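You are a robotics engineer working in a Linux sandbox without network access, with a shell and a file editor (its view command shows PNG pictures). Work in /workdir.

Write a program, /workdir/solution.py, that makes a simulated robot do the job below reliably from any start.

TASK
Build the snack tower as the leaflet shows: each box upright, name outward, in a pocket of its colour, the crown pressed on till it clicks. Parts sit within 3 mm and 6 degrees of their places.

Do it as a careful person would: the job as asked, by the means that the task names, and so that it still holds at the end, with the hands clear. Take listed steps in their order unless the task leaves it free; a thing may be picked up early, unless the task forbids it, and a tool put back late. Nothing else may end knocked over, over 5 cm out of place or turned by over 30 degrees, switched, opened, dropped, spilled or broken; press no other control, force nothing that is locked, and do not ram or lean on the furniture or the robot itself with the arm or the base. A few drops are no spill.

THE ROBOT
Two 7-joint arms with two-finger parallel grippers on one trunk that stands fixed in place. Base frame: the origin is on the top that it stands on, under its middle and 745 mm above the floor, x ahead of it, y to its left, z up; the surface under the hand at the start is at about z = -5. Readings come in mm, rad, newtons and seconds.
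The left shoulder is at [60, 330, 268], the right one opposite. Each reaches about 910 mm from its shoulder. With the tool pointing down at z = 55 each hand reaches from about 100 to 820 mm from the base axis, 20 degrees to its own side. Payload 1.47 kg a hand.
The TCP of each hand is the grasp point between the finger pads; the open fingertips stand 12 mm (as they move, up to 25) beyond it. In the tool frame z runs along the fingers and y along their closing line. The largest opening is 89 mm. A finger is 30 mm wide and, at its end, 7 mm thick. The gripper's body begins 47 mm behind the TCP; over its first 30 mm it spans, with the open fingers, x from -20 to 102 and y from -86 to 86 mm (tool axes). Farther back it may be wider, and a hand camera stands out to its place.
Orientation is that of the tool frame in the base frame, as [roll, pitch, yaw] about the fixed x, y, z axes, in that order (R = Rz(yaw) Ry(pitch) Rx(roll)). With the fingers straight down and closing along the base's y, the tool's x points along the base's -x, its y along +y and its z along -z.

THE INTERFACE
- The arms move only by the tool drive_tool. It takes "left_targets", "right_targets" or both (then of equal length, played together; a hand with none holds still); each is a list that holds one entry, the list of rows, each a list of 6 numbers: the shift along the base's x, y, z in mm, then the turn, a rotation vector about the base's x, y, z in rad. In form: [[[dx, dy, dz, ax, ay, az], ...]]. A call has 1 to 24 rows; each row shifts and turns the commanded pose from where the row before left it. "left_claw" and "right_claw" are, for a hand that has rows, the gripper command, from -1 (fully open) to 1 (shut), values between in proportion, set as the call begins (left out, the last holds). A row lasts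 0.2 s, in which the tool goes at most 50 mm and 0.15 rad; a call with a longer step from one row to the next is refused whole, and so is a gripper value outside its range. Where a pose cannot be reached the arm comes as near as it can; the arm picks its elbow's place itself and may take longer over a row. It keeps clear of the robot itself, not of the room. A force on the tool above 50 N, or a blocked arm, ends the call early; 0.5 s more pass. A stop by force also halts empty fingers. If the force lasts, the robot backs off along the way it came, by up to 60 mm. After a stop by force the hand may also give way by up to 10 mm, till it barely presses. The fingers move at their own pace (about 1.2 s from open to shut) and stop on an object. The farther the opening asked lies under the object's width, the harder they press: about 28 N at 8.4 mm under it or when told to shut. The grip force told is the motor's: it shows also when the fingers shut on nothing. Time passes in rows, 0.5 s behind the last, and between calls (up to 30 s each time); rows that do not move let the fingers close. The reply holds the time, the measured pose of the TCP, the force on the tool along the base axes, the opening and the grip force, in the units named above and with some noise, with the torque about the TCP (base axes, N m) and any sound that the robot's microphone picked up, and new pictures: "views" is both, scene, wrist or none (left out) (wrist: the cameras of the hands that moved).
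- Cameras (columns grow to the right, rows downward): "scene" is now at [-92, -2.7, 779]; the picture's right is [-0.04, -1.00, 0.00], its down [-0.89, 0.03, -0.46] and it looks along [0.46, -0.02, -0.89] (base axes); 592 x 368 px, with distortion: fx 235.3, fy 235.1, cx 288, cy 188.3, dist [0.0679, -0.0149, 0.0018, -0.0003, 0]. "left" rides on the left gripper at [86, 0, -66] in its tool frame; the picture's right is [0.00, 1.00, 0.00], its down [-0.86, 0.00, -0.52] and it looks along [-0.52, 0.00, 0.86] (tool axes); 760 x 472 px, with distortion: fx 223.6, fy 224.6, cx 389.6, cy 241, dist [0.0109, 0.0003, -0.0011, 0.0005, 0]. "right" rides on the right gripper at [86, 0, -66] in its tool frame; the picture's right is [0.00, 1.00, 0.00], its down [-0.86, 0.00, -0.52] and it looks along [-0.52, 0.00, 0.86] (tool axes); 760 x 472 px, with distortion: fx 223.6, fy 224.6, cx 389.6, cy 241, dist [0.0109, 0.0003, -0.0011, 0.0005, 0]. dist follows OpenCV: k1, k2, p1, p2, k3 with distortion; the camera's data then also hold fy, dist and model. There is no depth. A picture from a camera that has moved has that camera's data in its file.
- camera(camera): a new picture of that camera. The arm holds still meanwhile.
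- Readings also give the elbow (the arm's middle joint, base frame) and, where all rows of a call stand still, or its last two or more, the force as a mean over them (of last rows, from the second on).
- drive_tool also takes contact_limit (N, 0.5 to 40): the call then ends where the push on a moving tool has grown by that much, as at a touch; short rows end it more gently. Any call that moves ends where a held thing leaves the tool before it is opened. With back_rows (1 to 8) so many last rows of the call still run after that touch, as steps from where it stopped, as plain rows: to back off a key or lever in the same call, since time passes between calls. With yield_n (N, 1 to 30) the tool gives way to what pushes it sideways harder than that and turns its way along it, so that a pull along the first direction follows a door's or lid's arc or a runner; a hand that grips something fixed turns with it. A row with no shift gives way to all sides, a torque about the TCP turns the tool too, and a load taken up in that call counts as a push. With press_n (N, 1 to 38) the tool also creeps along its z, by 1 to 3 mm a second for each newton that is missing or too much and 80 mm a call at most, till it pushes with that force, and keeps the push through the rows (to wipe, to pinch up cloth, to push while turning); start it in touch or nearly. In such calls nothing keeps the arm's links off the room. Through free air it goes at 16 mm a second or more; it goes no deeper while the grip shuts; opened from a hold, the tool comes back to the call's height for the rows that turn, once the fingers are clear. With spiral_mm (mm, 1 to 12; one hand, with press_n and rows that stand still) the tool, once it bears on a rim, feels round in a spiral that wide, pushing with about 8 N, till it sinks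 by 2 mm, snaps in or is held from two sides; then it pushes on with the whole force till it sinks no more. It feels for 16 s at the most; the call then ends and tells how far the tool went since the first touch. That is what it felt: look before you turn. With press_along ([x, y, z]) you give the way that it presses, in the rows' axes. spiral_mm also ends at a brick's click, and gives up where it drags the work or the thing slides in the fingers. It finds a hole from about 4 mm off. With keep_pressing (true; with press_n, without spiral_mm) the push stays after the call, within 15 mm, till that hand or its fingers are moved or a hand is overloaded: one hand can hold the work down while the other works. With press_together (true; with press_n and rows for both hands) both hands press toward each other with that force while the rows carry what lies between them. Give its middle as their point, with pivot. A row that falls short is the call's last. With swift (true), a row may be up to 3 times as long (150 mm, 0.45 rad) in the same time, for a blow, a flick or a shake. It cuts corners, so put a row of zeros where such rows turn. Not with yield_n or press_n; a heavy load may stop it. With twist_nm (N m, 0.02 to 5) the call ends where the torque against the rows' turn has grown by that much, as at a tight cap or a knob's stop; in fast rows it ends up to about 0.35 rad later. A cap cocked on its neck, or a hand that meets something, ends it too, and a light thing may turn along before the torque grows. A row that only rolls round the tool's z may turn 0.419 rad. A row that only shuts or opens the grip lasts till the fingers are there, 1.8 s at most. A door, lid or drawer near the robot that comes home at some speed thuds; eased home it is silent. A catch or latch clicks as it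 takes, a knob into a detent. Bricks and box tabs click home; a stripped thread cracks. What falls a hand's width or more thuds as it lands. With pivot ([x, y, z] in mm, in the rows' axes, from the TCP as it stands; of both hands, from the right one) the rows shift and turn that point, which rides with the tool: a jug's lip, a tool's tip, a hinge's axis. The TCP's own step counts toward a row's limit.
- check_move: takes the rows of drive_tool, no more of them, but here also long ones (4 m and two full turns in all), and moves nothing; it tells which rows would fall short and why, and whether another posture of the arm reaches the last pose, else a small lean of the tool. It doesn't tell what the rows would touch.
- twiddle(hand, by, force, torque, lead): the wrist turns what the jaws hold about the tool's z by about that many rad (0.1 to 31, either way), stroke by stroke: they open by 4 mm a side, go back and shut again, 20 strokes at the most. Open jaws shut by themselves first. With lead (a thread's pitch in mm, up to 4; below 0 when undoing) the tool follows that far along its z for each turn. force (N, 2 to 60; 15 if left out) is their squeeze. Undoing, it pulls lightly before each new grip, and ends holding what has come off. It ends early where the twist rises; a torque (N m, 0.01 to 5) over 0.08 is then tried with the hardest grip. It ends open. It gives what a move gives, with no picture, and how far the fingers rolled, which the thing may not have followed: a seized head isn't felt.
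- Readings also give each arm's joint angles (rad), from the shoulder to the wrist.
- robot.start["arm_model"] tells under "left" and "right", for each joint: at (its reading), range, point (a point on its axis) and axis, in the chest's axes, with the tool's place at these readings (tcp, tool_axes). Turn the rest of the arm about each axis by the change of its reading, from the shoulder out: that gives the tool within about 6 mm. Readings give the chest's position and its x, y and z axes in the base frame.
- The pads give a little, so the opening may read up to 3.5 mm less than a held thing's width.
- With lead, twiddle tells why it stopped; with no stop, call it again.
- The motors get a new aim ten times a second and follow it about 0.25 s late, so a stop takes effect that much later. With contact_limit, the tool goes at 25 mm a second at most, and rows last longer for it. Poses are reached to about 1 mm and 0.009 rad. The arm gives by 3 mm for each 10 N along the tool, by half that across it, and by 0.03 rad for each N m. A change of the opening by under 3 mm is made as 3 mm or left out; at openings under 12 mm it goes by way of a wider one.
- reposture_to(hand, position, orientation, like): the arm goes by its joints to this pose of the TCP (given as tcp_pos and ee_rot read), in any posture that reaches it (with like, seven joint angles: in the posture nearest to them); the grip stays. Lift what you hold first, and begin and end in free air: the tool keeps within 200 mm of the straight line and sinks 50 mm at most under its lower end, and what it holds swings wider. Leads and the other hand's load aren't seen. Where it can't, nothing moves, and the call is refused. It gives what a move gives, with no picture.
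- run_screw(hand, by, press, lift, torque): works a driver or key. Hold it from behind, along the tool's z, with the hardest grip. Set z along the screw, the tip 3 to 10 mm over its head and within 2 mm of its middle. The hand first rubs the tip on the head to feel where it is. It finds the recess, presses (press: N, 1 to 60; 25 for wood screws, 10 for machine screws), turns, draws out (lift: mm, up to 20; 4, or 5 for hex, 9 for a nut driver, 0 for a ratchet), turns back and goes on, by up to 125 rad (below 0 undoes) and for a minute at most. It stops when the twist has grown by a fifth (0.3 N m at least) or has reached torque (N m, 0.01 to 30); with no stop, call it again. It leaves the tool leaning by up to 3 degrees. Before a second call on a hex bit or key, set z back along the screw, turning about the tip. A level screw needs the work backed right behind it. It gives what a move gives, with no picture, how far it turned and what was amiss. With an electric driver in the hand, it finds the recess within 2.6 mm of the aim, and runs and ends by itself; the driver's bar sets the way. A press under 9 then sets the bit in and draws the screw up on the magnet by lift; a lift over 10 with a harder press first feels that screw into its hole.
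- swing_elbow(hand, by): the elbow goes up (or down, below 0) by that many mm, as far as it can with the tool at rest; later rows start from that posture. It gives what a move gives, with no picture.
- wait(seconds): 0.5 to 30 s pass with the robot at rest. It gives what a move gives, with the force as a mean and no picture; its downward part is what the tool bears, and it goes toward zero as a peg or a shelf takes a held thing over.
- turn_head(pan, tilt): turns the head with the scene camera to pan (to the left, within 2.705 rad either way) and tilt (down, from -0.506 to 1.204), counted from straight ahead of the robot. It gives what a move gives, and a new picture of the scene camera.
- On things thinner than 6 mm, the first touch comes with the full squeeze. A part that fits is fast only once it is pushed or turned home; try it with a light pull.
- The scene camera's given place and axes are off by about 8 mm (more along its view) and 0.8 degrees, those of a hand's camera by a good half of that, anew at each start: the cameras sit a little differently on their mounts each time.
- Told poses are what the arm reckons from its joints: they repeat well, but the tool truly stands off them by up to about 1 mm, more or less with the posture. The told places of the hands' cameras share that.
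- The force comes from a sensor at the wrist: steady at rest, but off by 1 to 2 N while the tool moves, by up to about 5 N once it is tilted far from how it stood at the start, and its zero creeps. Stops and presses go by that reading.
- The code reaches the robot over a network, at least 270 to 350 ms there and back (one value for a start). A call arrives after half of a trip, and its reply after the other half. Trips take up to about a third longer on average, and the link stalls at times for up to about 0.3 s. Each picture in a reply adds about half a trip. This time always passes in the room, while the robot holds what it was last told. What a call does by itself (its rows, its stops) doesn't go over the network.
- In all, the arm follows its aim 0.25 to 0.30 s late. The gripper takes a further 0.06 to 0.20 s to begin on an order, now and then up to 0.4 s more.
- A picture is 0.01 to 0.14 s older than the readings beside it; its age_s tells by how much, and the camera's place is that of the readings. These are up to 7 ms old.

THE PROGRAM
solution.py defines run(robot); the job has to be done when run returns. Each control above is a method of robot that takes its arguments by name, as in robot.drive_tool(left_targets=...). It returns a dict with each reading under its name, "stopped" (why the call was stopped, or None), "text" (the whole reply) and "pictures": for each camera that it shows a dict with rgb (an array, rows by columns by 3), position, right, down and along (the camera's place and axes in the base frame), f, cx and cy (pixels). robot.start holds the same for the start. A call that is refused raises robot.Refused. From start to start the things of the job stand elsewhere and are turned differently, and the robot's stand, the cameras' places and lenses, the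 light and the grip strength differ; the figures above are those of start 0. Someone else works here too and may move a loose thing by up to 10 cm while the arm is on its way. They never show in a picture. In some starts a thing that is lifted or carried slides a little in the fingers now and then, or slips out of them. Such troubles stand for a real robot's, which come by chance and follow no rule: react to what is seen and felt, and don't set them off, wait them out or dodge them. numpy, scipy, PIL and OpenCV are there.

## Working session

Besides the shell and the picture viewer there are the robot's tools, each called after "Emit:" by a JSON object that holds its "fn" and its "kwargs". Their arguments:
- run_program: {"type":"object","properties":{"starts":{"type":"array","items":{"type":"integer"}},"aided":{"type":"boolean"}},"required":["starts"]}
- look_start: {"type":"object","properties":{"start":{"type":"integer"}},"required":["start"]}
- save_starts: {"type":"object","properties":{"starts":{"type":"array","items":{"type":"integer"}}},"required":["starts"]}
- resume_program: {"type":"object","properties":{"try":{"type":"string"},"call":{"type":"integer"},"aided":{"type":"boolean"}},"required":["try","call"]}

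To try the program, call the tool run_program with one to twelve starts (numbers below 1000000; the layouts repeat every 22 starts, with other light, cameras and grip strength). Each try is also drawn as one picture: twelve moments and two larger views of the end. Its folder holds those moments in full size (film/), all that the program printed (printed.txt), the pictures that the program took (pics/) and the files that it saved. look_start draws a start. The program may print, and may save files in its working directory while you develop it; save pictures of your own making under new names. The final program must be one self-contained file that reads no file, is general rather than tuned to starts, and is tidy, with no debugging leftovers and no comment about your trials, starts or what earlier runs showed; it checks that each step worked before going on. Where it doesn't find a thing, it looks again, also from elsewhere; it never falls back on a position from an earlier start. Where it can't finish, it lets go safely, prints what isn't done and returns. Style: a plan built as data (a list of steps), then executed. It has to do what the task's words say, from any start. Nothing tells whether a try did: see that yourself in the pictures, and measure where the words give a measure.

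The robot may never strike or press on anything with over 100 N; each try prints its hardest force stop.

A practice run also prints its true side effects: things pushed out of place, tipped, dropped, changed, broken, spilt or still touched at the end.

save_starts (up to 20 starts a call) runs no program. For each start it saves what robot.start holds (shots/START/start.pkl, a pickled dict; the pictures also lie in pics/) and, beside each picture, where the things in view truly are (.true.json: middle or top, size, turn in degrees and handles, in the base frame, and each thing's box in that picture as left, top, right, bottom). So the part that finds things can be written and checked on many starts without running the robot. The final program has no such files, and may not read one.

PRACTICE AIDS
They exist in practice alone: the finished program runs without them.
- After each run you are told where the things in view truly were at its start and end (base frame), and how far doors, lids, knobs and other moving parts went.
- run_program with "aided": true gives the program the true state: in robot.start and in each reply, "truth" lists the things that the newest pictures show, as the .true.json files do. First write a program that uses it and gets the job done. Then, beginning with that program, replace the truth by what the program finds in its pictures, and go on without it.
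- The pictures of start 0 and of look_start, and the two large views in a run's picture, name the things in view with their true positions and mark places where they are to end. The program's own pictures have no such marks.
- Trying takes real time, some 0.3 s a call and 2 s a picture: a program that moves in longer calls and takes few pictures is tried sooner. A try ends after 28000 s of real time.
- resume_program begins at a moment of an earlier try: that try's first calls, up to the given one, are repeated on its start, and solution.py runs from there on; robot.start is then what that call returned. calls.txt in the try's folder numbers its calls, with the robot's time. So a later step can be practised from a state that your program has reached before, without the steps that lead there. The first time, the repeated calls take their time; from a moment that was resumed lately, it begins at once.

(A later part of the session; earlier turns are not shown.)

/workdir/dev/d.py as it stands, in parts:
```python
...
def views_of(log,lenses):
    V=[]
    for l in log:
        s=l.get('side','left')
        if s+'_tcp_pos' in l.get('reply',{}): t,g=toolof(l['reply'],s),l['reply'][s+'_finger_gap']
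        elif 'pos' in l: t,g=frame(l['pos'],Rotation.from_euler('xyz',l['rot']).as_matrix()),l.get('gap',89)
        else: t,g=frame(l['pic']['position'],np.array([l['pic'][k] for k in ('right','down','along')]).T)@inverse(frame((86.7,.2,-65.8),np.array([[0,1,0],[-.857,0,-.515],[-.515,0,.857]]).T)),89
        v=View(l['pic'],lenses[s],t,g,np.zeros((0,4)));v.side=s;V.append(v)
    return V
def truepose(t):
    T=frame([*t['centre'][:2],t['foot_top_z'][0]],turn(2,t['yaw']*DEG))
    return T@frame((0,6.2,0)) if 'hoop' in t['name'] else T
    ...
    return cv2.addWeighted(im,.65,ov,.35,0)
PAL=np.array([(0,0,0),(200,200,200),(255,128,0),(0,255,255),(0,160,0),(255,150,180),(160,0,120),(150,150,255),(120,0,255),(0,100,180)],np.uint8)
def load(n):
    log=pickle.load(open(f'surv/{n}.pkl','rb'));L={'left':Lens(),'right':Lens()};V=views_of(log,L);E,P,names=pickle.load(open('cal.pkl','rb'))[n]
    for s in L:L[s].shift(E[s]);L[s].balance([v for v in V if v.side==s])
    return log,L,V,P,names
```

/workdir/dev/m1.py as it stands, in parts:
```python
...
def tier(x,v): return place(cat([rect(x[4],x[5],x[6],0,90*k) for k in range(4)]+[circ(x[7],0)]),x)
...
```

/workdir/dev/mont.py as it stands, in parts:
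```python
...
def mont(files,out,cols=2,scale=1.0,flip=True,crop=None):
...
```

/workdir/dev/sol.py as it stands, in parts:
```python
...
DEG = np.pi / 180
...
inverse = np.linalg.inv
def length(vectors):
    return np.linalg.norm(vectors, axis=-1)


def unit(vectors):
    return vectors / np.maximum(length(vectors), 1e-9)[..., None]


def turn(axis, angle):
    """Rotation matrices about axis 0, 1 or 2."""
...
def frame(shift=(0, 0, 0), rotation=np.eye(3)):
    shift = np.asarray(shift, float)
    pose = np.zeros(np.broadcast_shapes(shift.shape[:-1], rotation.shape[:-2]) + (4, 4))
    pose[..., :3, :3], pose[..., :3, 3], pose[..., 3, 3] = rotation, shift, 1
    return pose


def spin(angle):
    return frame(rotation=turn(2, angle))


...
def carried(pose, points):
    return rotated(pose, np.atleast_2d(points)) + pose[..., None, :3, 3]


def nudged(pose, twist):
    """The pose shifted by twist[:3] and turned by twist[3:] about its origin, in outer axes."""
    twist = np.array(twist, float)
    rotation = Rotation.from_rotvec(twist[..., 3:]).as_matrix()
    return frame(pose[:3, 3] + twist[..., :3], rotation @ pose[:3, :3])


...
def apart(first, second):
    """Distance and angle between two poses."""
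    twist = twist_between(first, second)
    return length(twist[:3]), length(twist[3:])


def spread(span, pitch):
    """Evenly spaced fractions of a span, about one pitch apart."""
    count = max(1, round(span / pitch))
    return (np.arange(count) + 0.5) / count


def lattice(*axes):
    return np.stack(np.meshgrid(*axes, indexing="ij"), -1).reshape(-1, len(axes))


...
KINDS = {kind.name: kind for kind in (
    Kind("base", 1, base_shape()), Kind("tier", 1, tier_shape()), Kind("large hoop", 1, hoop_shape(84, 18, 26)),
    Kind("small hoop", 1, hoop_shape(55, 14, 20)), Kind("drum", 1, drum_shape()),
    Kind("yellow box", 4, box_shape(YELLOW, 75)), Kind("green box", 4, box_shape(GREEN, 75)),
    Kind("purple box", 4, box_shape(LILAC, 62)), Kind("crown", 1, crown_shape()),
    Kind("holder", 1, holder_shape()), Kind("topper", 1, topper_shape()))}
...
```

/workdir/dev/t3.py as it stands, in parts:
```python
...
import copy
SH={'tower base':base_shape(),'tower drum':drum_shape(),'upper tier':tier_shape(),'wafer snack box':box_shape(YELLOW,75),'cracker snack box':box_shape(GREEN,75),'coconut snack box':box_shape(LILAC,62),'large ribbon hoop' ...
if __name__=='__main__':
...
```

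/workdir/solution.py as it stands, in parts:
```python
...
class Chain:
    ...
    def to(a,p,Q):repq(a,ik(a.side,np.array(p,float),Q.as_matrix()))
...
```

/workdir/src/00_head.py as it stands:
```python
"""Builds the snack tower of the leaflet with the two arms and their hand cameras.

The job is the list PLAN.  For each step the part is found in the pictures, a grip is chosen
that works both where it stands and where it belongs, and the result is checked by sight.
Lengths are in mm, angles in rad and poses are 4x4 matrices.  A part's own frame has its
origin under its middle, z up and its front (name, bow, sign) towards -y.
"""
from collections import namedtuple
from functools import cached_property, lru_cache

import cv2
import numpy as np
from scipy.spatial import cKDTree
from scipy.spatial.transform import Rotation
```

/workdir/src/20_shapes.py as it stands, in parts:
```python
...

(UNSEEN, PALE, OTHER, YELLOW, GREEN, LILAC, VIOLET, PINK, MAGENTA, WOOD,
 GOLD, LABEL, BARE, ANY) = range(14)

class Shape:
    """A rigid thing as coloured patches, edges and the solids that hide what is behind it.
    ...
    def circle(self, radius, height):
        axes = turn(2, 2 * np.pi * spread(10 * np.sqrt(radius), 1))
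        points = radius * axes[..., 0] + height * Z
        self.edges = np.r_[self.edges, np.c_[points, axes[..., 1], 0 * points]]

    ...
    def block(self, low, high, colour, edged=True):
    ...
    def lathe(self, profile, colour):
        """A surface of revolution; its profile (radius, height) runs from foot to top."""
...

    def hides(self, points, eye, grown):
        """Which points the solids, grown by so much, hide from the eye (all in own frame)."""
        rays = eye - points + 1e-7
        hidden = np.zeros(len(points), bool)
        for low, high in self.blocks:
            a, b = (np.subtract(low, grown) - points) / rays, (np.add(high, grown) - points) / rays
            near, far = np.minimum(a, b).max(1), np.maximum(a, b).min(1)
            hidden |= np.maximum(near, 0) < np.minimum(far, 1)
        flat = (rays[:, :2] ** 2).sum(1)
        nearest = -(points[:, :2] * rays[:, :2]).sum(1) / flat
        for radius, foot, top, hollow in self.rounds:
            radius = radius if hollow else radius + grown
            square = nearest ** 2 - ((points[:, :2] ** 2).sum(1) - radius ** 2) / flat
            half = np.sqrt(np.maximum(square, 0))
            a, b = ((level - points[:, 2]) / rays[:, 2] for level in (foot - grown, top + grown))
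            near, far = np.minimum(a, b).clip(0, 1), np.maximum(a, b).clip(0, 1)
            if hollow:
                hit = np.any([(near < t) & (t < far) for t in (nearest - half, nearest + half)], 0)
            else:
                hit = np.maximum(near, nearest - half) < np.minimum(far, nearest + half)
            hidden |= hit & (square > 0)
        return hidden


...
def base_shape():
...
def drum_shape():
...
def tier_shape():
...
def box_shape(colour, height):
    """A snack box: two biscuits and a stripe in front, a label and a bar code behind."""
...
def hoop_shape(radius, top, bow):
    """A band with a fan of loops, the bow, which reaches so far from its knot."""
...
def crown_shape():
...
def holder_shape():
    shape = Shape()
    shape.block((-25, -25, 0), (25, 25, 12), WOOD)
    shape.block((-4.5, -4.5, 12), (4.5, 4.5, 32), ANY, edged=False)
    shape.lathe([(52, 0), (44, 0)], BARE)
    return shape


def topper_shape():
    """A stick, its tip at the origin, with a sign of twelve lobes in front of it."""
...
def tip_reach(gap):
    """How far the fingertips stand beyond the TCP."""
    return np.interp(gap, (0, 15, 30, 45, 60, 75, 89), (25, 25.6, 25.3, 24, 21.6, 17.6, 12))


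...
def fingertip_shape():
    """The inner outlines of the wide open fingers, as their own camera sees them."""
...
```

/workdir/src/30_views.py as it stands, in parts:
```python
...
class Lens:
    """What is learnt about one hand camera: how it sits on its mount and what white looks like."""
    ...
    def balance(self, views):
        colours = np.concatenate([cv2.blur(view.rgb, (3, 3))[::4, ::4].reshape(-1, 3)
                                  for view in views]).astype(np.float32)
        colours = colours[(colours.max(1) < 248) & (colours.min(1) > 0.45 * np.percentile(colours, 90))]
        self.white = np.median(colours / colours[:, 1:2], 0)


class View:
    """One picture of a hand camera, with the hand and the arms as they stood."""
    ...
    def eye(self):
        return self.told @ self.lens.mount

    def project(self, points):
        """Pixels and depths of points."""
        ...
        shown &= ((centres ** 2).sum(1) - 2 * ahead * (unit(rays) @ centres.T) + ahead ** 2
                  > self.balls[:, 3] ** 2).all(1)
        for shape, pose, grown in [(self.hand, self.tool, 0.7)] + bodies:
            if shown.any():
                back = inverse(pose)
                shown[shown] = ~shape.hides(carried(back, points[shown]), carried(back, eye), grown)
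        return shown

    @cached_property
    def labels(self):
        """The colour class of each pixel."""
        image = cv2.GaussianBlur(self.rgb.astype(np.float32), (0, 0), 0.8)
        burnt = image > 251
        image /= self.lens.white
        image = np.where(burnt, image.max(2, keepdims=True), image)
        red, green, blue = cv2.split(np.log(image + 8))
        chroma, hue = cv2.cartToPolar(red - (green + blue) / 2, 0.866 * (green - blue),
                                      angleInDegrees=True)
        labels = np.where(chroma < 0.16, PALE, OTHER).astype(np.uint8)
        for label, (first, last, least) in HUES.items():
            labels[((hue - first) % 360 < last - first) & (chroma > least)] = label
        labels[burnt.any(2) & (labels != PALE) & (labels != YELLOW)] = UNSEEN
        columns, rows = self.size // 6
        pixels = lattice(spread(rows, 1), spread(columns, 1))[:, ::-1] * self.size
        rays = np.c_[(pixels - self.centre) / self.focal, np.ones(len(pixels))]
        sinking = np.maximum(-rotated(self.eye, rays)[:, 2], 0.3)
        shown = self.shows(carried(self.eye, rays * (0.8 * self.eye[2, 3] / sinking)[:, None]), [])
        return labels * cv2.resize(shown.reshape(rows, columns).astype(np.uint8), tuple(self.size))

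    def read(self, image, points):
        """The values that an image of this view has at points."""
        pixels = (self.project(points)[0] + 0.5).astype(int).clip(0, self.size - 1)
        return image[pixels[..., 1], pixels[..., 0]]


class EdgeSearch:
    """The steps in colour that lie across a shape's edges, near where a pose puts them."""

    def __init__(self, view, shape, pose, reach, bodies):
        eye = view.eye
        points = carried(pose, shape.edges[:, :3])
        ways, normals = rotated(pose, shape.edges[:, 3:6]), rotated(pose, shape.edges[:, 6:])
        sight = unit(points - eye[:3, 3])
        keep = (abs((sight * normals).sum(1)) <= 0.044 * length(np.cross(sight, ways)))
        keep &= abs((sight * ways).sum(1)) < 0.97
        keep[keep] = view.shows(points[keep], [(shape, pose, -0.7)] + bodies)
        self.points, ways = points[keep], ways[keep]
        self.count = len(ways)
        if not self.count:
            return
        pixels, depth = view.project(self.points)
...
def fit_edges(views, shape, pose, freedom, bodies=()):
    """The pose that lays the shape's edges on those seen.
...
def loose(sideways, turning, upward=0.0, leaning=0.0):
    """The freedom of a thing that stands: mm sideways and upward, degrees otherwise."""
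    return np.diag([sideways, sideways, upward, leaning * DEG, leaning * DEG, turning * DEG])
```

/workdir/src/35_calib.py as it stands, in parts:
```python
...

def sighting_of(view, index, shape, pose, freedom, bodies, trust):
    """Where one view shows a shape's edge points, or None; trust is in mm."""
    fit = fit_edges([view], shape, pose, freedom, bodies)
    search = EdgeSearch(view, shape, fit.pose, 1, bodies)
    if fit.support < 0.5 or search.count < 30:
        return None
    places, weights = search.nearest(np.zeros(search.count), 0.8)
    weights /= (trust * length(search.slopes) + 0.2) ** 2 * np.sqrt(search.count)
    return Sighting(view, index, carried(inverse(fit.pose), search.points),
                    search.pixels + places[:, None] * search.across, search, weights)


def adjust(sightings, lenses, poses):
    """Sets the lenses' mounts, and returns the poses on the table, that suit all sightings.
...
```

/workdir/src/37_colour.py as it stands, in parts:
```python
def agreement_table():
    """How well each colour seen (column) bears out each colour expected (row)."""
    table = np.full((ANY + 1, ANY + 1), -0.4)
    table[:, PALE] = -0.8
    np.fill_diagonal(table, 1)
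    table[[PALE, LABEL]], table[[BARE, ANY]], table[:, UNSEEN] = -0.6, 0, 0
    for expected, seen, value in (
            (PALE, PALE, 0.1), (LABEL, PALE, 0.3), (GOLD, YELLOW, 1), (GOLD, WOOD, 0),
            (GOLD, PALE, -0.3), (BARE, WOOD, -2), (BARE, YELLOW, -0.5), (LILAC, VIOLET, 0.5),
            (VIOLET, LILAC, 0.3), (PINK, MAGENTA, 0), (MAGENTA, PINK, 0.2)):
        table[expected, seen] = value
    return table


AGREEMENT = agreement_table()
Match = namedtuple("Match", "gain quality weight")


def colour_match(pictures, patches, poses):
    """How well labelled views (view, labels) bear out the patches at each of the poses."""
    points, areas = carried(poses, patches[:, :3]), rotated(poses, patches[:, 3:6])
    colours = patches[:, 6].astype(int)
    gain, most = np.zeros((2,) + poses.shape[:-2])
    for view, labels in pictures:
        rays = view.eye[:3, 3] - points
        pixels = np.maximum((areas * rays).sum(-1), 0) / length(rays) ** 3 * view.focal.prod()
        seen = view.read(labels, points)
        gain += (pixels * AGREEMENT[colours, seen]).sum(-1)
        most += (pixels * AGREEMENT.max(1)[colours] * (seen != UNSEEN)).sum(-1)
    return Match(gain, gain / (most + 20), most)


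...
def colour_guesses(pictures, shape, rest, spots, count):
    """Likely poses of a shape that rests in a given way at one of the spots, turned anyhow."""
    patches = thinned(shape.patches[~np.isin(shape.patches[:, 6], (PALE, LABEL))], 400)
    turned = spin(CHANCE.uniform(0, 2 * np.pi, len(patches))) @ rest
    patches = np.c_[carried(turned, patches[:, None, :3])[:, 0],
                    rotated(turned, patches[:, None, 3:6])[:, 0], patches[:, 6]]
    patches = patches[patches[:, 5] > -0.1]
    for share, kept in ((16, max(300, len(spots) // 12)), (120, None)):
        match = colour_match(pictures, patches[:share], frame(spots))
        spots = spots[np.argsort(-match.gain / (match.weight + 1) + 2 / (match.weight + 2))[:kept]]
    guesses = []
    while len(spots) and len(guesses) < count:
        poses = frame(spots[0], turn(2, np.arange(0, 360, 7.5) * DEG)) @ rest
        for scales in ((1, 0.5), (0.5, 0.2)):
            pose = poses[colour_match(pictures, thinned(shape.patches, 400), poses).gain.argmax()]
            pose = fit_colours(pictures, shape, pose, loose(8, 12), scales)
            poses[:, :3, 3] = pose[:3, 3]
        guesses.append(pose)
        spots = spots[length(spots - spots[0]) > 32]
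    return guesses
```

```bash
cd /workdir && python3 - <<'E'
s=open('src/20_shapes.py').read()
s=s.replace("MAGENTA, WOOD,\n GOLD, LABEL, BARE, ANY) = range(14)","MAGENTA, WOOD, GLARE,\n GOLD, LABEL, BARE, ANY) = range(15)")
open('src/20_shapes.py','w').write(s)
s=open('src/30_views.py').read()
s=s.replace("labels[burnt.any(2) & (labels != PALE) & (labels != YELLOW)] = UNSEEN","labels[burnt.any(2) & np.isin(labels, (PALE, OTHER, GREEN))] = GLARE")
open('src/30_views.py','w').write(s)
s=open('src/37_colour.py').read()
a=s.index("    table = np.full");b=s.index("AGREEMENT = ")
s=s[:a]+'''    table = np.full((ANY + 1, ANY + 1), -0.4)
    white = [PALE, GLARE]
    table[:, white] = -0.8
    np.fill_diagonal(table, 1)
    table[[PALE, LABEL]], table[[BARE, ANY]], table[:, UNSEEN] = -0.6, 0, 0
    for expected, seen, value in (
            (PALE, white, 0.1), (LABEL, white, 0.3), (GOLD, YELLOW, 1), (GOLD, [WOOD, GLARE], 0.1),
            (GOLD, PALE, -0.3), (BARE, WOOD, -2), (LILAC, VIOLET, 0.5), (LILAC, GLARE, -0.4),
            (VIOLET, LILAC, 0.3), (PINK, [MAGENTA, GLARE], 0), (MAGENTA, PINK, 0.5),
            (WOOD, PINK, 0.1)):
        table[expected, seen] = value
    return table


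'''+s[b:]
s=s.replace("def colour_match(pictures, patches, poses):","def colour_match(pictures, patches, poses, agreement=AGREEMENT):").replace("pixels * AGREEMENT","pixels * agreement")
s=s.replace("match = colour_match(pictures, patches[:share], frame(spots))","match = colour_match(pictures, patches[:share], frame(spots), lenient)")
s=s.replace("    for share, kept in","    lenient = np.where(AGREEMENT < -1, AGREEMENT, AGREEMENT.clip(0))\n    for share, kept in")
s=s.replace("np.argsort(-match.gain / (match.weight + 1) + 2 / (match.weight + 2))[:kept]","np.argsort(-match.gain / (match.weight + 0.1 * match.weight.max() + 1e-9))[:kept]")
open('src/37_colour.py','w').write(s)
E
sed -i 's/(0,100,180)\]/(0,100,180),(255,255,255)]/' dev/d.py
cat > src/25_kinematics.py <<'E'

# ---------------------------------------------------------------- the robot's build

SIDES = ("left", "right")
SHOULDERS = {"left": np.array([60.0, 330, 268]), "right": np.array([60.0, -330, 268])}
SIGNS = {"left": np.array([-1, 1, -1, 1, -1, 1, -1]), "right": np.ones(7)}
UPPER_ARM, FOREARM, WRIST = np.array([[52.5, 0, 293], [-77.5, 0, 342.5], [-76, 0, 246.8]])
JOINT_RANGE = np.array([[-2.9, -1.95, -2.9, 0.55, -2.9, -1.55, -2.9],
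                        [2.9, 2.0, 2.9, 3.08, 2.9, 3.0, 2.9]])
DOWN = turn(1, np.pi)


def arm_at(side, joints):
    """The tool's pose and the balls (x, y, z, radius) that fill the arm, for joint angles."""
    q = np.moveaxis(joints * SIGNS[side], -1, 0)
    upper = frame(SHOULDERS[side], turn(2, q[0]) @ turn(1, q[1]) @ turn(2, q[2]))
    fore = upper @ frame(UPPER_ARM, turn(1, q[3]))
    wrist = fore @ frame(FOREARM, turn(2, q[4]) @ turn(1, q[5]))
    centres = np.concatenate([
        carried(upper, [(0, 0, 0), (0, 0, 75), (0, 0, 150), (20, 0, 225), UPPER_ARM]),
        carried(fore, [(-65, 0, 60), (-77, 0, 130), (-77, 0, 200), (-77, 0, 270), FOREARM]),
        carried(wrist, [(-76, 0, 0), (-76, 0, 55)])], -2)
    radii = np.broadcast_to([75, 70, 65, 70, 75, 65, 55, 62, 68, 65, 55, 45], centres.shape[:-1])
    return wrist @ frame(WRIST, turn(2, q[6] - np.pi)), np.append(centres, radii[..., None], -1)


def joints_for(side, tool, near=None):
    """Joint angles for a tool pose: elbow up, or nearest to those given; None if out of reach."""
    q7 = np.linspace(-2.89, 2.89, 290) if near is None else (
        near[6] * SIGNS[side][6] + np.linspace(-0.7, 0.7, 141))
    wrist = tool[:3, :3] @ turn(2, np.pi - q7)
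    span = tool[:3, 3] - wrist @ WRIST - SHOULDERS[side]
    a, b = length(UPPER_ARM), length(FOREARM)
    bend = np.arctan2(UPPER_ARM[0], UPPER_ARM[2]) - np.arctan2(FOREARM[0], FOREARM[2])
    with np.errstate(invalid="ignore", divide="ignore"):
        q4 = np.arccos((length(span) ** 2 - a * a - b * b) / (2 * a * b)) + bend
        in_fore, in_wrist = turn(1, -q4) @ UPPER_ARM + FOREARM, np.einsum("nji,nj->ni", wrist, span)
        q5 = np.arcsin(-in_wrist[:, 1] / in_fore[:, 0])
        q6 = (np.arctan2(in_fore[:, 0] * np.cos(q5), in_fore[:, 2])
              - np.arctan2(in_wrist[:, 0], in_wrist[:, 2]) + np.pi) % (2 * np.pi) - np.pi
        upper = wrist @ turn(1, -q6) @ turn(2, -q5) @ turn(1, -q4)
        sign = np.where(upper[:, 2, 0] > 0, -1, 1)
        q = np.c_[np.arctan2(sign * upper[:, 1, 2], sign * upper[:, 0, 2]),
                  sign * np.arccos(upper[:, 2, 2]),
                  np.arctan2(sign * upper[:, 2, 1], -sign * upper[:, 2, 0]), q4, q5, q6, q7]
        q = q[((q > JOINT_RANGE[0]) & (q < JOINT_RANGE[1])).all(1)] * SIGNS[side]
    if not len(q):
        return None
    strain = q[:, 2] ** 2 + 2 * q[:, 4] ** 2 if near is None else length(q - near)
    return q[strain.argmin()]


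@lru_cache(maxsize=None)
def hand_balls(gap):
    """Balls (x, y, z, radius) that fill the hand at an opening, in the tool's frame."""
    tip, half = tip_reach(gap), gap / 2
    joint = np.array([0, half + 12, tip - 47])
    knuckle = np.array([0, np.interp(gap, (0, 45, 89), (44, 65, 79)),
                        np.interp(gap, (0, 45, 89), (-43, -51, -68))])
    jaw = [(lattice((-11.5, -4, 4, 11.5), [half + 3.5], [tip - 3.5]), 3.7),
           (lattice((-9, 0, 9), [half + 6.5], tip - np.array([15, 24, 33, 42])), 6.7),
           (joint + np.linspace(0, 1, 5)[:, None] * (knuckle - joint), 9.5)]
    parts = jaw + [(centres * (1, -1, 1), radius) for centres, radius in jaw] + [
        (lattice((-12, 10), (-41, -20, 0, 20, 41), [-59]), 13),
        (lattice([0], (-24, 0, 24), (-82, -110)), 31), (lattice([0], (-14, 14), (-138, -165)), 40),
        (np.array([(-40, 0, -90), (-40, 0, -108), (87, 0, -80)]), 21),
        (np.array([(60, 0, -102)]), 12)]
    return np.concatenate([np.c_[centres, np.full(len(centres), radius)] for centres, radius in parts])


def carried_balls(pose, balls):
    centres = carried(pose, balls[:, :3])
    return np.append(centres, np.broadcast_to(balls[:, 3:], centres.shape[:-1] + (1,)), -1)


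def ball_skins(balls):
    """Points all over the balls."""
    heights = 2 * spread(120, 1) - 1
    ways = turn(2, 2.4 * np.arange(120))[..., 0] * np.sqrt(1 - heights ** 2)[:, None]
    return (balls[:, None, :3] + balls[:, None, 3:] * (ways + heights[:, None] * Z)).reshape(-1, 3)


def trunk_points():
    """Points on the parts of the robot that never move: the arms' columns and the head's stand."""
    column, stand = Shape(pitch=6), Shape(pitch=6)
    column.lathe([(64, 0), (64, 20), (68, 50), (68, 260)], ANY)
    stand.lathe([(52, 0), (52, 90)], ANY)
    stand.block((-115, -35, 82), (78, 35, 108), ANY)
    stand.block((-42, -20, 108), (28, 20, 800), ANY)
    points = stand.patches[:, :3] - 0.17 * np.maximum(stand.patches[:, 2:3] - 108, 0) * X
    return np.concatenate([points] + [column.patches[:, :3] + shoulder * (1, 1, 0)
                                      for shoulder in SHOULDERS.values()])


TRUNK_POINTS = trunk_points()
TRUNK_BALLS = np.r_[lattice([60], (-330, 330), np.arange(0, 250, 40), [52]),
                    lattice([0], [0], (20, 60), [48]), lattice((-80, -30, 10, 50), [0], [95], [32]),
                    [(10 - 0.17 * z, 0, z, 26) for z in range(130, 500, 35)]]

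E
cat > src/48_stereo.py <<'E'

def stereo_points(first, second):
    """Points on the well textured surfaces that two views side by side both show."""
    way = second.eye[:3, 3] - first.eye[:3, 3]
    if length(way) < 20:
        return np.zeros((0, 3))
    down = unit(np.cross(first.eye[:3, 2], way))
    axes = np.array([unit(way), down, np.cross(unit(way), down)])
    (width, height), focal, margin = first.size, first.focal[0], 96
    pixels = lattice(np.arange(height), np.arange(-margin, width))[:, ::-1] - first.centre
    rays = (np.c_[pixels / focal, np.ones(len(pixels))] @ axes).reshape(height, -1, 3)
    images, seen = [], []
    for view in (first, second):
        source = view.project(view.eye[:3, 3] + rays)[0].astype(np.float32)
        images.append(cv2.remap(cv2.GaussianBlur(view.rgb, (0, 0), 0.7), source, None, cv2.INTER_LINEAR))
        seen.append(cv2.remap(view.labels, source, None, cv2.INTER_NEAREST) != UNSEEN)
    matcher = cv2.StereoSGBM_create(0, margin, 5, P1=400, P2=1600, disp12MaxDiff=1,
                                    uniquenessRatio=20, speckleWindowSize=40, speckleRange=1)
    disparity = matcher.compute(*images) / 16
    texture = abs(cv2.Sobel(images[0], cv2.CV_32F, 1, 0)).max(2)
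    good = (disparity > 9) & seen[0] & (texture > 25)
    return first.eye[:3, 3] + rays[good] * (focal * length(way) / disparity[good])[:, None]


def survey_points(views, table):
    """Points on all that stands about: raised ones that two pairs of views agree on, and
    flat ones where the table is covered by something coloured."""
    clouds = [stereo_points(*pair) for pair in zip(views[::2], views[1::2])]
    clouds = [np.unique(np.round(cloud[cloud[:, 2] > table + 18] / 4), axis=0) * 4 for cloud in clouds]
    raised = np.concatenate(clouds)
    raised = raised[sum(cKDTree(cloud).query(raised)[0] < 10 for cloud in clouds) >= 2]
    raised = raised[cKDTree(raised).query(raised, [6])[0][:, 0] < 12]
    flat = lattice(np.arange(-100, 800, 8), np.arange(-800, 800, 8), [table + 10])
    labels = np.array([view.read(view.labels, flat) for view in views])
    coloured = (~np.isin(labels, (UNSEEN, PALE, GLARE))).sum(0)
    return np.r_[raised, flat[coloured > 0.7 * (labels != UNSEEN).sum(0) + 0.5]]

E
cat > src/50_scene.py <<'E'

# ---------------------------------------------------------------- what stands where

class Thing:
    """A part: where it is (None: not known), and the part and seat that it has been fitted to."""

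    def __init__(self, kind):
        self.kind, self.name, self.shape = kind, kind.name, kind.shape
        self.pose = self.last_place = self.parent = self.seat = None
        self.faced = False


Finding = namedtuple("Finding", "merit pose quality support weight")


class Scene:
    """What the program knows of the table."""

    def __init__(self):
        self.table = 0.0
        self.things = [Thing(kind) for kind in KINDS.values() for _ in range(kind.count)]
        self.clutter = np.zeros((0, 3))

    def named(self, name):
        return [thing for thing in self.things if thing.name == name]

    def the(self, name):
        return self.named(name)[0]

    def known(self, but=()):
        return [thing for thing in self.things if thing.pose is not None and thing not in but]

    def bodies(self, but=()):
        return [(thing.shape, thing.pose, 1.0) for thing in self.known(but)]

    def points(self, but=()):
        return np.concatenate([np.zeros((0, 3))] + [carried(thing.pose, thing.shape.points)
                                                    for thing in self.known(but)])

    def move(self, thing, pose):
        """Notes a new pose; what has been fitted to the thing goes along."""
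        for other in self.known():
            if other.parent is thing:
                self.move(other, pose @ inverse(thing.pose) @ other.pose)
        thing.pose, thing.last_place = pose, pose[:3, 3]

    def unexplained(self, views, but=()):
        """The views with their labels, less the pixels that the known things account for."""
        pictures = [(view, view.labels.copy()) for view in views]
        for view, labels in pictures:
            for thing in self.known(but):
                view.blank(labels, thing.shape, thing.pose)
        return pictures

    def judge(self, thing, pictures, pose, freedom):
        """Fits the thing near a pose; a merit above 1 means that it is there."""
        views = [view for view, _ in pictures]
        fit = fit_edges(views, thing.shape, pose, freedom, self.bodies([thing]))
        match = colour_match(pictures, thing.shape.patches, fit.pose)
        quality = match.quality / thing.kind.usual_quality
        support = fit.support / thing.kind.usual_support
        merit = (0.6 * quality + support) * min(1, match.weight / 60)
        return Finding(merit, fit.pose, quality, support, match.weight)

    def face(self, thing, pictures, finding):
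        """Chooses among the poses that share one outline; notes whether the choice was clear."""
        poses = finding.pose @ thing.kind.twins
        gains = colour_match(pictures, thing.shape.patches, poses).gain
        thing.faced = len(gains) == 1 or np.diff(np.sort(gains))[-1] > 40
        return poses[gains.argmax()]

    def seek(self, thing, pictures, spots, rests, count, freedom):
        """Findings of the thing, resting in one of these ways at one of the spots; best first."""
        findings = []
        for rest in rests:
            for pose in colour_guesses(pictures, thing.shape, rest, spots, count):
                first = self.judge(thing, pictures, pose, freedom)
                if first.merit > 0.6:
                    tries = [nudged(first.pose, np.r_[0, 0, 0, angle * first.pose[:3, 2]])
                             for angle in thing.kind.vague_turns]
                    first = max([first] + [self.judge(thing, pictures, other, loose(1, 5))
                                           for other in tries], key=lambda each: each.support)
                    pose = self.face(thing, pictures, first)
                    findings.append(self.judge(thing, pictures, pose, freedom / 2))
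        return sorted(findings, key=lambda finding: -finding.merit)

    def detect(self, name, views, spots, freedom=loose(2, 3)):
        """Looks for the unknown things of a kind, standing upright at any of the spots."""
        missing = [thing for thing in self.named(name) if thing.pose is None]
        while missing:
            pictures = self.unexplained(views)
            findings = self.seek(missing[0], pictures, spots, [np.eye(4)], len(missing) + 3, freedom)
            taken = []
            for finding in findings:
                if missing and finding.merit > 1.1 and all(
                        apart(finding.pose, pose)[0] > 25 for pose in taken):
                    thing = missing.pop()
                    self.move(thing, self.face(thing, pictures, finding))
                    taken.append(finding.pose)
            self.findings = findings
            if not taken:
                break

    def calibrate(self, views):
        """Learns the cameras' mounts and the table's height from the base and the tier."""
        things = [thing for thing in self.known() if thing.name in ("base", "tier")]
        lenses = list(dict.fromkeys(view.lens for view in views))
        for doubt in (6, 3, 1):
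            sightings = [sighting_of(view, index, thing.shape, thing.pose, loose(doubt, doubt, doubt),
                                     self.bodies([thing]), 0.5)
                         for view in views for index, thing in enumerate(things)]
            for lens in lenses if doubt < 6 else ():
                view = finger_view([view for view in views if view.lens is lens])
                sightings.append(sighting_of(view, None, fingertip_shape(), view.tool,
                                             loose(1, 0, 2 * doubt), [], 0.1))
            poses = adjust(list(filter(None, sightings)), lenses, [thing.pose for thing in things])
            for thing, pose in zip(things, poses):
                self.move(thing, pose)
                self.table = pose[2, 3]

    def read_survey(self, views):
        """Finds the parts and the clutter in pairs of views; False if even the base is missing."""
        for lens in {view.lens for view in views}:
            lens.balance([view for view in views if view.lens is lens])
        base, pictures = self.the("base"), self.unexplained(views[::2])
        pose = max(colour_guesses(pictures, base.shape, np.eye(4), self.spots(), 4),
                   key=lambda pose: colour_match(pictures, base.shape.patches, pose).gain)
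        self.move(base, pose)
        self.calibrate(views)
        base.pose = None
        for name in KINDS:
            if name != "topper":
                self.detect(name, views[::2], self.spots())
            if name == "tier":
                self.calibrate(views)
        self.find_topper(views)
        points = survey_points(views, self.table)
        robot = np.concatenate([view.balls for view in views[::2]])
        for centre in np.unique(robot, axis=0):
            points = points[length(points - centre[:3]) > centre[3] + 25]
        ours = cKDTree(np.r_[self.points(), TRUNK_POINTS])
        self.clutter = points[ours.query(points)[0] > 22]

    def spots(self):
        return lattice(np.arange(-100, 850, 12), np.arange(-850, 750, 12), [self.table])

    def find_topper(self, views):
        """Looks for the topper in its holder."""
        topper, holder = self.the("topper"), self.the("holder")
        if holder.pose is not None:
            pictures = self.unexplained(views, [topper])
            poses = holder.pose @ frame(12 * Z, turn(2, np.arange(0, 360, 10) * DEG))
            gains = colour_match(pictures, topper.shape.patches, poses).gain
            finding = max((self.judge(topper, pictures, pose, loose(0.5, 5, 0, 2))
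                           for pose in poses[np.argsort(-gains)[:4]]), key=lambda each: each.merit)
            self.findings = [finding]
            if finding.merit > 1:
                self.move(topper, self.face(topper, pictures, finding))

E
cat > src/40_kinds.py <<'E'

# ---------------------------------------------------------------- the parts and how to hold them

class Kind:
    """A kind of part.

    usual_quality, usual_support: how well its colours and edges match in a good sighting.
    twins: the turns that leave its outline as it is.  vague_turns: turns about its axis that
    only its edges tell apart.
    """

    def __init__(self, name, shape, usual, count=1, twins=(np.eye(4),), vague_turns=()):
        self.name, self.shape, self.count = name, shape, count
        self.usual_quality, self.usual_support = usual
        self.twins, self.vague_turns = np.array(twins), np.array(vague_turns) * DEG


def box_kind(name, colour, height, quality):
    return Kind(name, box_shape(colour, height), (quality, 0.75), 4, spin([0, np.pi]))


KINDS = {kind.name: kind for kind in (
    Kind("base", base_shape(), (0.5, 0.85), twins=spin([0, np.pi / 4])),
    Kind("tier", tier_shape(), (0.4, 0.82)),
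    Kind("large hoop", hoop_shape(84, 18, 26), (0.85, 0.72)),
    Kind("small hoop", hoop_shape(55, 14, 20), (0.85, 0.6)),
    Kind("drum", drum_shape(), (0.85, 0.78), vague_turns=range(15, 90, 15)),
    box_kind("yellow box", YELLOW, 75, 0.8), box_kind("green box", GREEN, 75, 0.7),
    box_kind("purple box", LILAC, 62, 0.7),
    Kind("crown", crown_shape(), (0.9, 0.8)),
    Kind("holder", holder_shape(), (0.8, 0.8)),
    Kind("topper", topper_shape(), (0.6, 0.7), twins=spin([0, np.pi])))}

E
python3 - <<'E'
s=open('src/20_shapes.py').read()
s=s.replace('''    def hides(''','''    @cached_property
    def points(self):
        return self.patches[self.patches[:, 6] != BARE, :3]

    def hides(''')
open('src/20_shapes.py','w').write(s)
s=open('src/30_views.py').read()
s=s.replace('''pixels[..., 0]]

''','''pixels[..., 0]]

    def blank(self, labels, shape, pose):
        """Marks as unseen the pixels whose colour the shape accounts for."""
        pixels, depth = self.project(carried(pose, shape.patches[:, :3]))
        inside = ((pixels > 0) & (pixels < self.size - 1)).all(1)
        for colour in set(shape.patches[inside, 6].astype(int)) - {PALE, LABEL, BARE, ANY}:
            own = inside & (shape.patches[:, 6] == colour)
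            brush = min(int((shape.pitch / 2 + 2) * self.focal[0] / depth[own].mean()), 20) + 2
            dots = np.rint(pixels[own]).astype(int)
            low, high = np.maximum(dots.min(0) - brush, 0), dots.max(0) + brush + 1
            window = labels[low[1]:high[1], low[0]:high[0]]
            cover = np.zeros_like(window)
            cover[tuple((dots - low).T[::-1])] = 1
            cover = cv2.dilate(cover, np.ones((2 * brush + 1,) * 2, np.uint8))
            window[(cover > 0) & (AGREEMENT[colour, window] > 0)] = UNSEEN

''')
open('src/30_views.py','w').write(s)
s=open('src/35_calib.py').read()
s=s.replace('''def sighting_of''','''def finger_view(views):
    """A view in the tool's frame in which all but the camera's own fingers is washed out."""
    view = copy(views[0])
    view.rgb = (sum(each.rgb.astype(np.float32) for each in views) / len(views)).astype(np.uint8)
    view.told = np.mean([inverse(each.tool) @ each.told for each in views], 0)
    view.tool, view.hand, view.balls = np.eye(4), Shape(), np.zeros((0, 4))
    return view


def sighting_of''')
open('src/35_calib.py','w').write(s)
s=open('src/00_head.py').read().replace("from functools","from copy import copy\nfrom functools");open('src/00_head.py','w').write(s)
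s=open('dev/d.py').read()
s=s.replace("        v=View(l['pic'],lenses[s],t,g,np.zeros((0,4)))","""        balls=TRUNK_BALLS
        if s+'_tcp_pos' in l.get('reply',{}):
            for a in SIDES:
                T,b=arm_at(a,np.array(l['reply'][a+'_joint angles']));balls=np.r_[balls,b[:8]] if a==s else np.r_[balls,b,carried_balls(T,hand_balls(89)[-14:])]
        v=View(l['pic'],lenses[s],t,g,balls)""")
open('dev/d.py','w').write(s)
E
./build.sh; cd dev; cat >> d.py <<'E'
NM={'tower base':'base','tower drum':'drum','upper tier':'tier','wafer snack box':'yellow box','cracker snack box':'green box','coconut snack box':'purple box','large ribbon hoop':'large hoop','small ribbon hoop':'small hoop'}
def mapof(sc,k=.42,text=''):
    im=np.full((int(1100*k),int(1800*k),3),255,np.uint8);px=lambda P:np.c_[(1000-P[:,1])*k,(900-P[:,0])*k].astype(int)
    C=sc.clutter[np.argsort(sc.clutter[:,2])];col=cv2.applyColorMap((C[:,2]/450*255).clip(0,255).astype(np.uint8)[:,None],cv2.COLORMAP_JET)[:,0]
    for p,c in zip(px(C),col):cv2.circle(im,tuple(map(int,p)),1,tuple(map(int,c)),-1)
    for p in px(TRUNK_POINTS[::5]):cv2.circle(im,tuple(map(int,p)),0,(0,0,0),-1)
    for t in sc.known():
        for p,c in zip(px(carried(t.pose,t.shape.patches[:,:3])),t.shape.patches[:,6].astype(int)):
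            if c<10:cv2.circle(im,tuple(map(int,p)),0,tuple(int(x*.85) for x in PAL[c]),-1)
    cv2.putText(im,text,(5,25),0,.8,(0,0,0),2);im[-1]=0;im[:,-1]=0
    return im
E
cat > t10.py <<'E'
from d import *
for n in map(int,sys.argv[1:]):
    log=pickle.load(open(f'surv/{n}.pkl','rb'));L={'left':Lens(),'right':Lens()};V=views_of(log,L);t0=time.time()
    V=[V[i+j+k] for i in (2,6,10,14) for j in (0,1) for k in (0,2)]
    sc=Scene();o=[];det=sc.detect
    def detect(name,*a):
        det(name,*a);F=sc.findings;good=[f for f in F if f.merit>1.1]or F[:1];bad=[f for f in F if f.merit<=1.1]
        o.append(name[:3]+' '+'/'.join('%d,%d'%(100*f.quality,100*f.support) for f in good[-1:]+bad[:1]))
    sc.detect=detect;sc.read_survey(V);f=sc.findings[0];o.append('top %d,%d'%(100*f.quality,100*f.support))
    for t in log[0]['reply']['truth']:
        if t['name'] not in NM:continue
        th=[x for x in sc.named(NM[t['name']]) if x.pose is not None];m=90 if 'box' not in t['name'] and 'hoop' not in t['name'] else 360
        d,a=min([apart(x.pose,truepose(t)) for x in th]+[(999,0)]);a=abs((a/DEG+m/2)%m-m/2)
        if d>3 or a>4:o.append('BAD %s %d %d'%(t['name'],d,a))
    print(n,' | '.join(o),round(time.time()-t0),[t.name for t in sc.things if t.pose is None],[t.name for t in sc.things if not t.faced],flush=True)
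    pickle.dump((sc.table,[t.pose for t in sc.things],sc.clutter),open(f'surv/things{n}.pkl','wb'));cv2.imwrite(f'/tmp/m{n}.png',mapof(sc,text=str(n)))
E
export OMP_NUM_THREADS=1; python3 t10.py $(seq 0 10) > /tmp/o1 & python3 t10.py $(seq 11 21) >/tmp/o2; wait; cat /tmp/o1 /tmp/o2; python3 -c "
from mont import *
mont([cv2.imread(f'/tmp/m{n}.png') for n in (0,4,7,9,10,13,15,20)],'/tmp/a.png',2,flip=False)"
```

```text
0 bas 76,102 | tie 59,102 | lar 102,106 | sma 105,86 | dru 88,100/65,65 | yel 97,107/16,67 | gre 91,100/74,61 | pur 82,115 | cro 107,116 | hol 100,102/34,70 | top 99,106 19 [] []
1 bas 99,108 | tie 92,108 | lar 99,108 | sma 70,99 | dru 96,103/12,54 | yel 89,102 | gre 96,113/36,70 | pur 97,111 | cro 106,114 | hol 103,105/50,70 | top 155,108 | BAD large ribbon hoop 0 5 18 [] []
2 bas 105,103 | tie 95,105 | lar 99,110 | sma 76,97 | dru 96,92/23,53 | yel 104,102/69,65 | gre 88,101 | pur 99,102 | cro 102,111 | hol 109,99/46,52 | top 85,103 18 [] []
3 bas 94,108 | tie 88,102 | lar 99,106 | sma 57,92 | dru 106,92/51,53 | yel 60,78 | gre 77,96 | pur 72,69 | cro 106,105 | hol 90,91 | top 143,96 | BAD coconut snack box 1 19 | BAD large ribbon hoop 1 4 18 [] []
4 bas 92,106 | tie 86,105 | lar 91,112 | sma 87,94 | dru 93,102 | yel 107,105 | gre 91,96 | pur 83,84 | cro 101,112 | hol 107,99/48,65 | top 69,100 18 [] []
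5 bas 91,99/48,42 | tie 73,100 | lar 79,103 | sma 81,93 | dru 105,101 | yel 92,103/43,57 | gre 95,94/52,60 | pur 76,90 | cro 81,116 | hol 96,97/48,64 | top 125,101 | BAD small ribbon hoop 4 83 17 [] []
6 bas 109,110 | tie 107,106 | lar 109,110 | sma 66,93 | dru 109,102/34,49 | yel 103,102/75,49 | gre 90,111/37,60 | pur 111,106/34,54 | cro 104,114 | hol 99,99 | top 152,112 18 [] []
7 bas 95,108 | tie 139,105 | lar 96,111 | sma 52,97 | dru 107,111 | yel 84,63 | gre 106,102 | pur 98,112/35,54 | cro 86,118 | hol 111,106/43,36 | top 31,113 18 [] []
8 bas 101,109 | tie 102,108 | lar 108,107 | sma 86,97 | dru 107,108/33,49 | yel 94,114 | gre 97,110/24,59 | pur 82,115/79,57 | cro 100,115 | hol 105,104/31,67 | top 89,113 18 [] []
9 bas 105,104 | tie 109,100 | lar 89,110 | sma 81,93 | dru 107,102 | yel 105,91 | gre 98,90/33,53 | pur 87,91/63,63 | cro 104,112 | hol 108,100/42,39 | top 117,106 | BAD wafer snack box 3 0 18 [] []
10 bas 90,104 | tie 126,101 | lar 84,109 | sma 81,92 | dru 101,104 | yel 90,106/74,49 | gre 79,109 | pur 53,81/39,56 | cro 100,112 | hol 105,102/48,48 | top 48,106 18 [] []
11 bas 103,108 | tie 60,102 | lar 104,109 | sma 100,90 | dru 108,100 | yel 104,106 | gre 99,91 | pur 60,114/71,56 | cro 108,116 | hol 98,100/38,60 | top 146,110 19 [] []
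12 bas 92,103 | tie 87,101 | lar 96,104 | sma 89,90 | dru 109,102/34,46 | yel 96,103 | gre 91,108 | pur 81,77 | cro 101,110 | hol 105,100/47,41 | top 148,103 18 [] []
13 bas 95,97 | tie 54,96 | lar 77,102 | sma 71,82 | dru 109,100/52,37 | yel 95,102/80,42 | gre 54,108 | pur 93,90 | cro 103,108 | hol 99,89 | top 157,89 18 [] []
14 bas 95,97/35,40 | tie 91,96 | lar 100,99 | sma 59,92 | dru 96,99 | yel 94,99 | gre 77,76 | pur 75,102 | cro 96,106/46,33 | hol 102,93/36,45 | top 124,96 | BAD cracker snack box 6 16 18 [] []
15 bas 102,106 | tie 60,107 | lar 101,104 | sma 98,88 | dru 106,103/50,52 | yel 103,109/67,56 | gre 72,102 | pur 107,97/-4,65 | cro 106,108 | hol 99,101/30,64 | top 122,108 | BAD large ribbon hoop 1 4 19 [] []
16 bas 100,108 | tie 87,106 | lar 73,111 | sma 92,95 | dru 101,101/57,53 | yel 96,102 | gre 89,108/44,59 | pur 79,93 | cro 106,118 | hol 98,102 | top 83,102 18 [] []
17 bas 94,104 | tie 83,104 | lar 91,103 | sma 95,93 | dru 104,104/43,46 | yel 98,104 | gre 72,108 | pur 82,107/51,79 | cro 100,109/51,32 | hol 107,101/50,49 | top 61,106 18 [] []
18 bas 79,102 | tie 80,101 | lar 86,111 | sma 90,106 | dru 101,88/43,43 | yel 88,94/77,50 | gre 81,99/10,53 | pur 89,87/36,49 | cro 105,104/49,32 | hol 94,89/18,58 | top 129,96 18 [] []
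19 bas 97,104/31,50 | tie 68,97 | lar 100,108 | sma 49,88 | dru 105,104/56,51 | yel 94,96/70,48 | gre 84,108/37,64 | pur 94,102/0,65 | cro 106,109 | hol 95,101 | top 150,100 18 [] []
20 bas 73,100 | tie 61,93 | lar 107,107 | sma 73,85 | dru 106,99/69,42 | yel 109,85/70,57 | gre 52,97 | pur 47,91 | cro 86,106 | hol 89,98 | top 160,110 20 [] []
21 bas 109,107 | tie 77,103 | lar 86,109 | sma 95,89 | dru 112,108/72,46 | yel 86,91 | gre 73,110 | pur 96,106/3,62 | cro 106,117 | hol 98,102/47,67 | top 160,105 18 [] []
```

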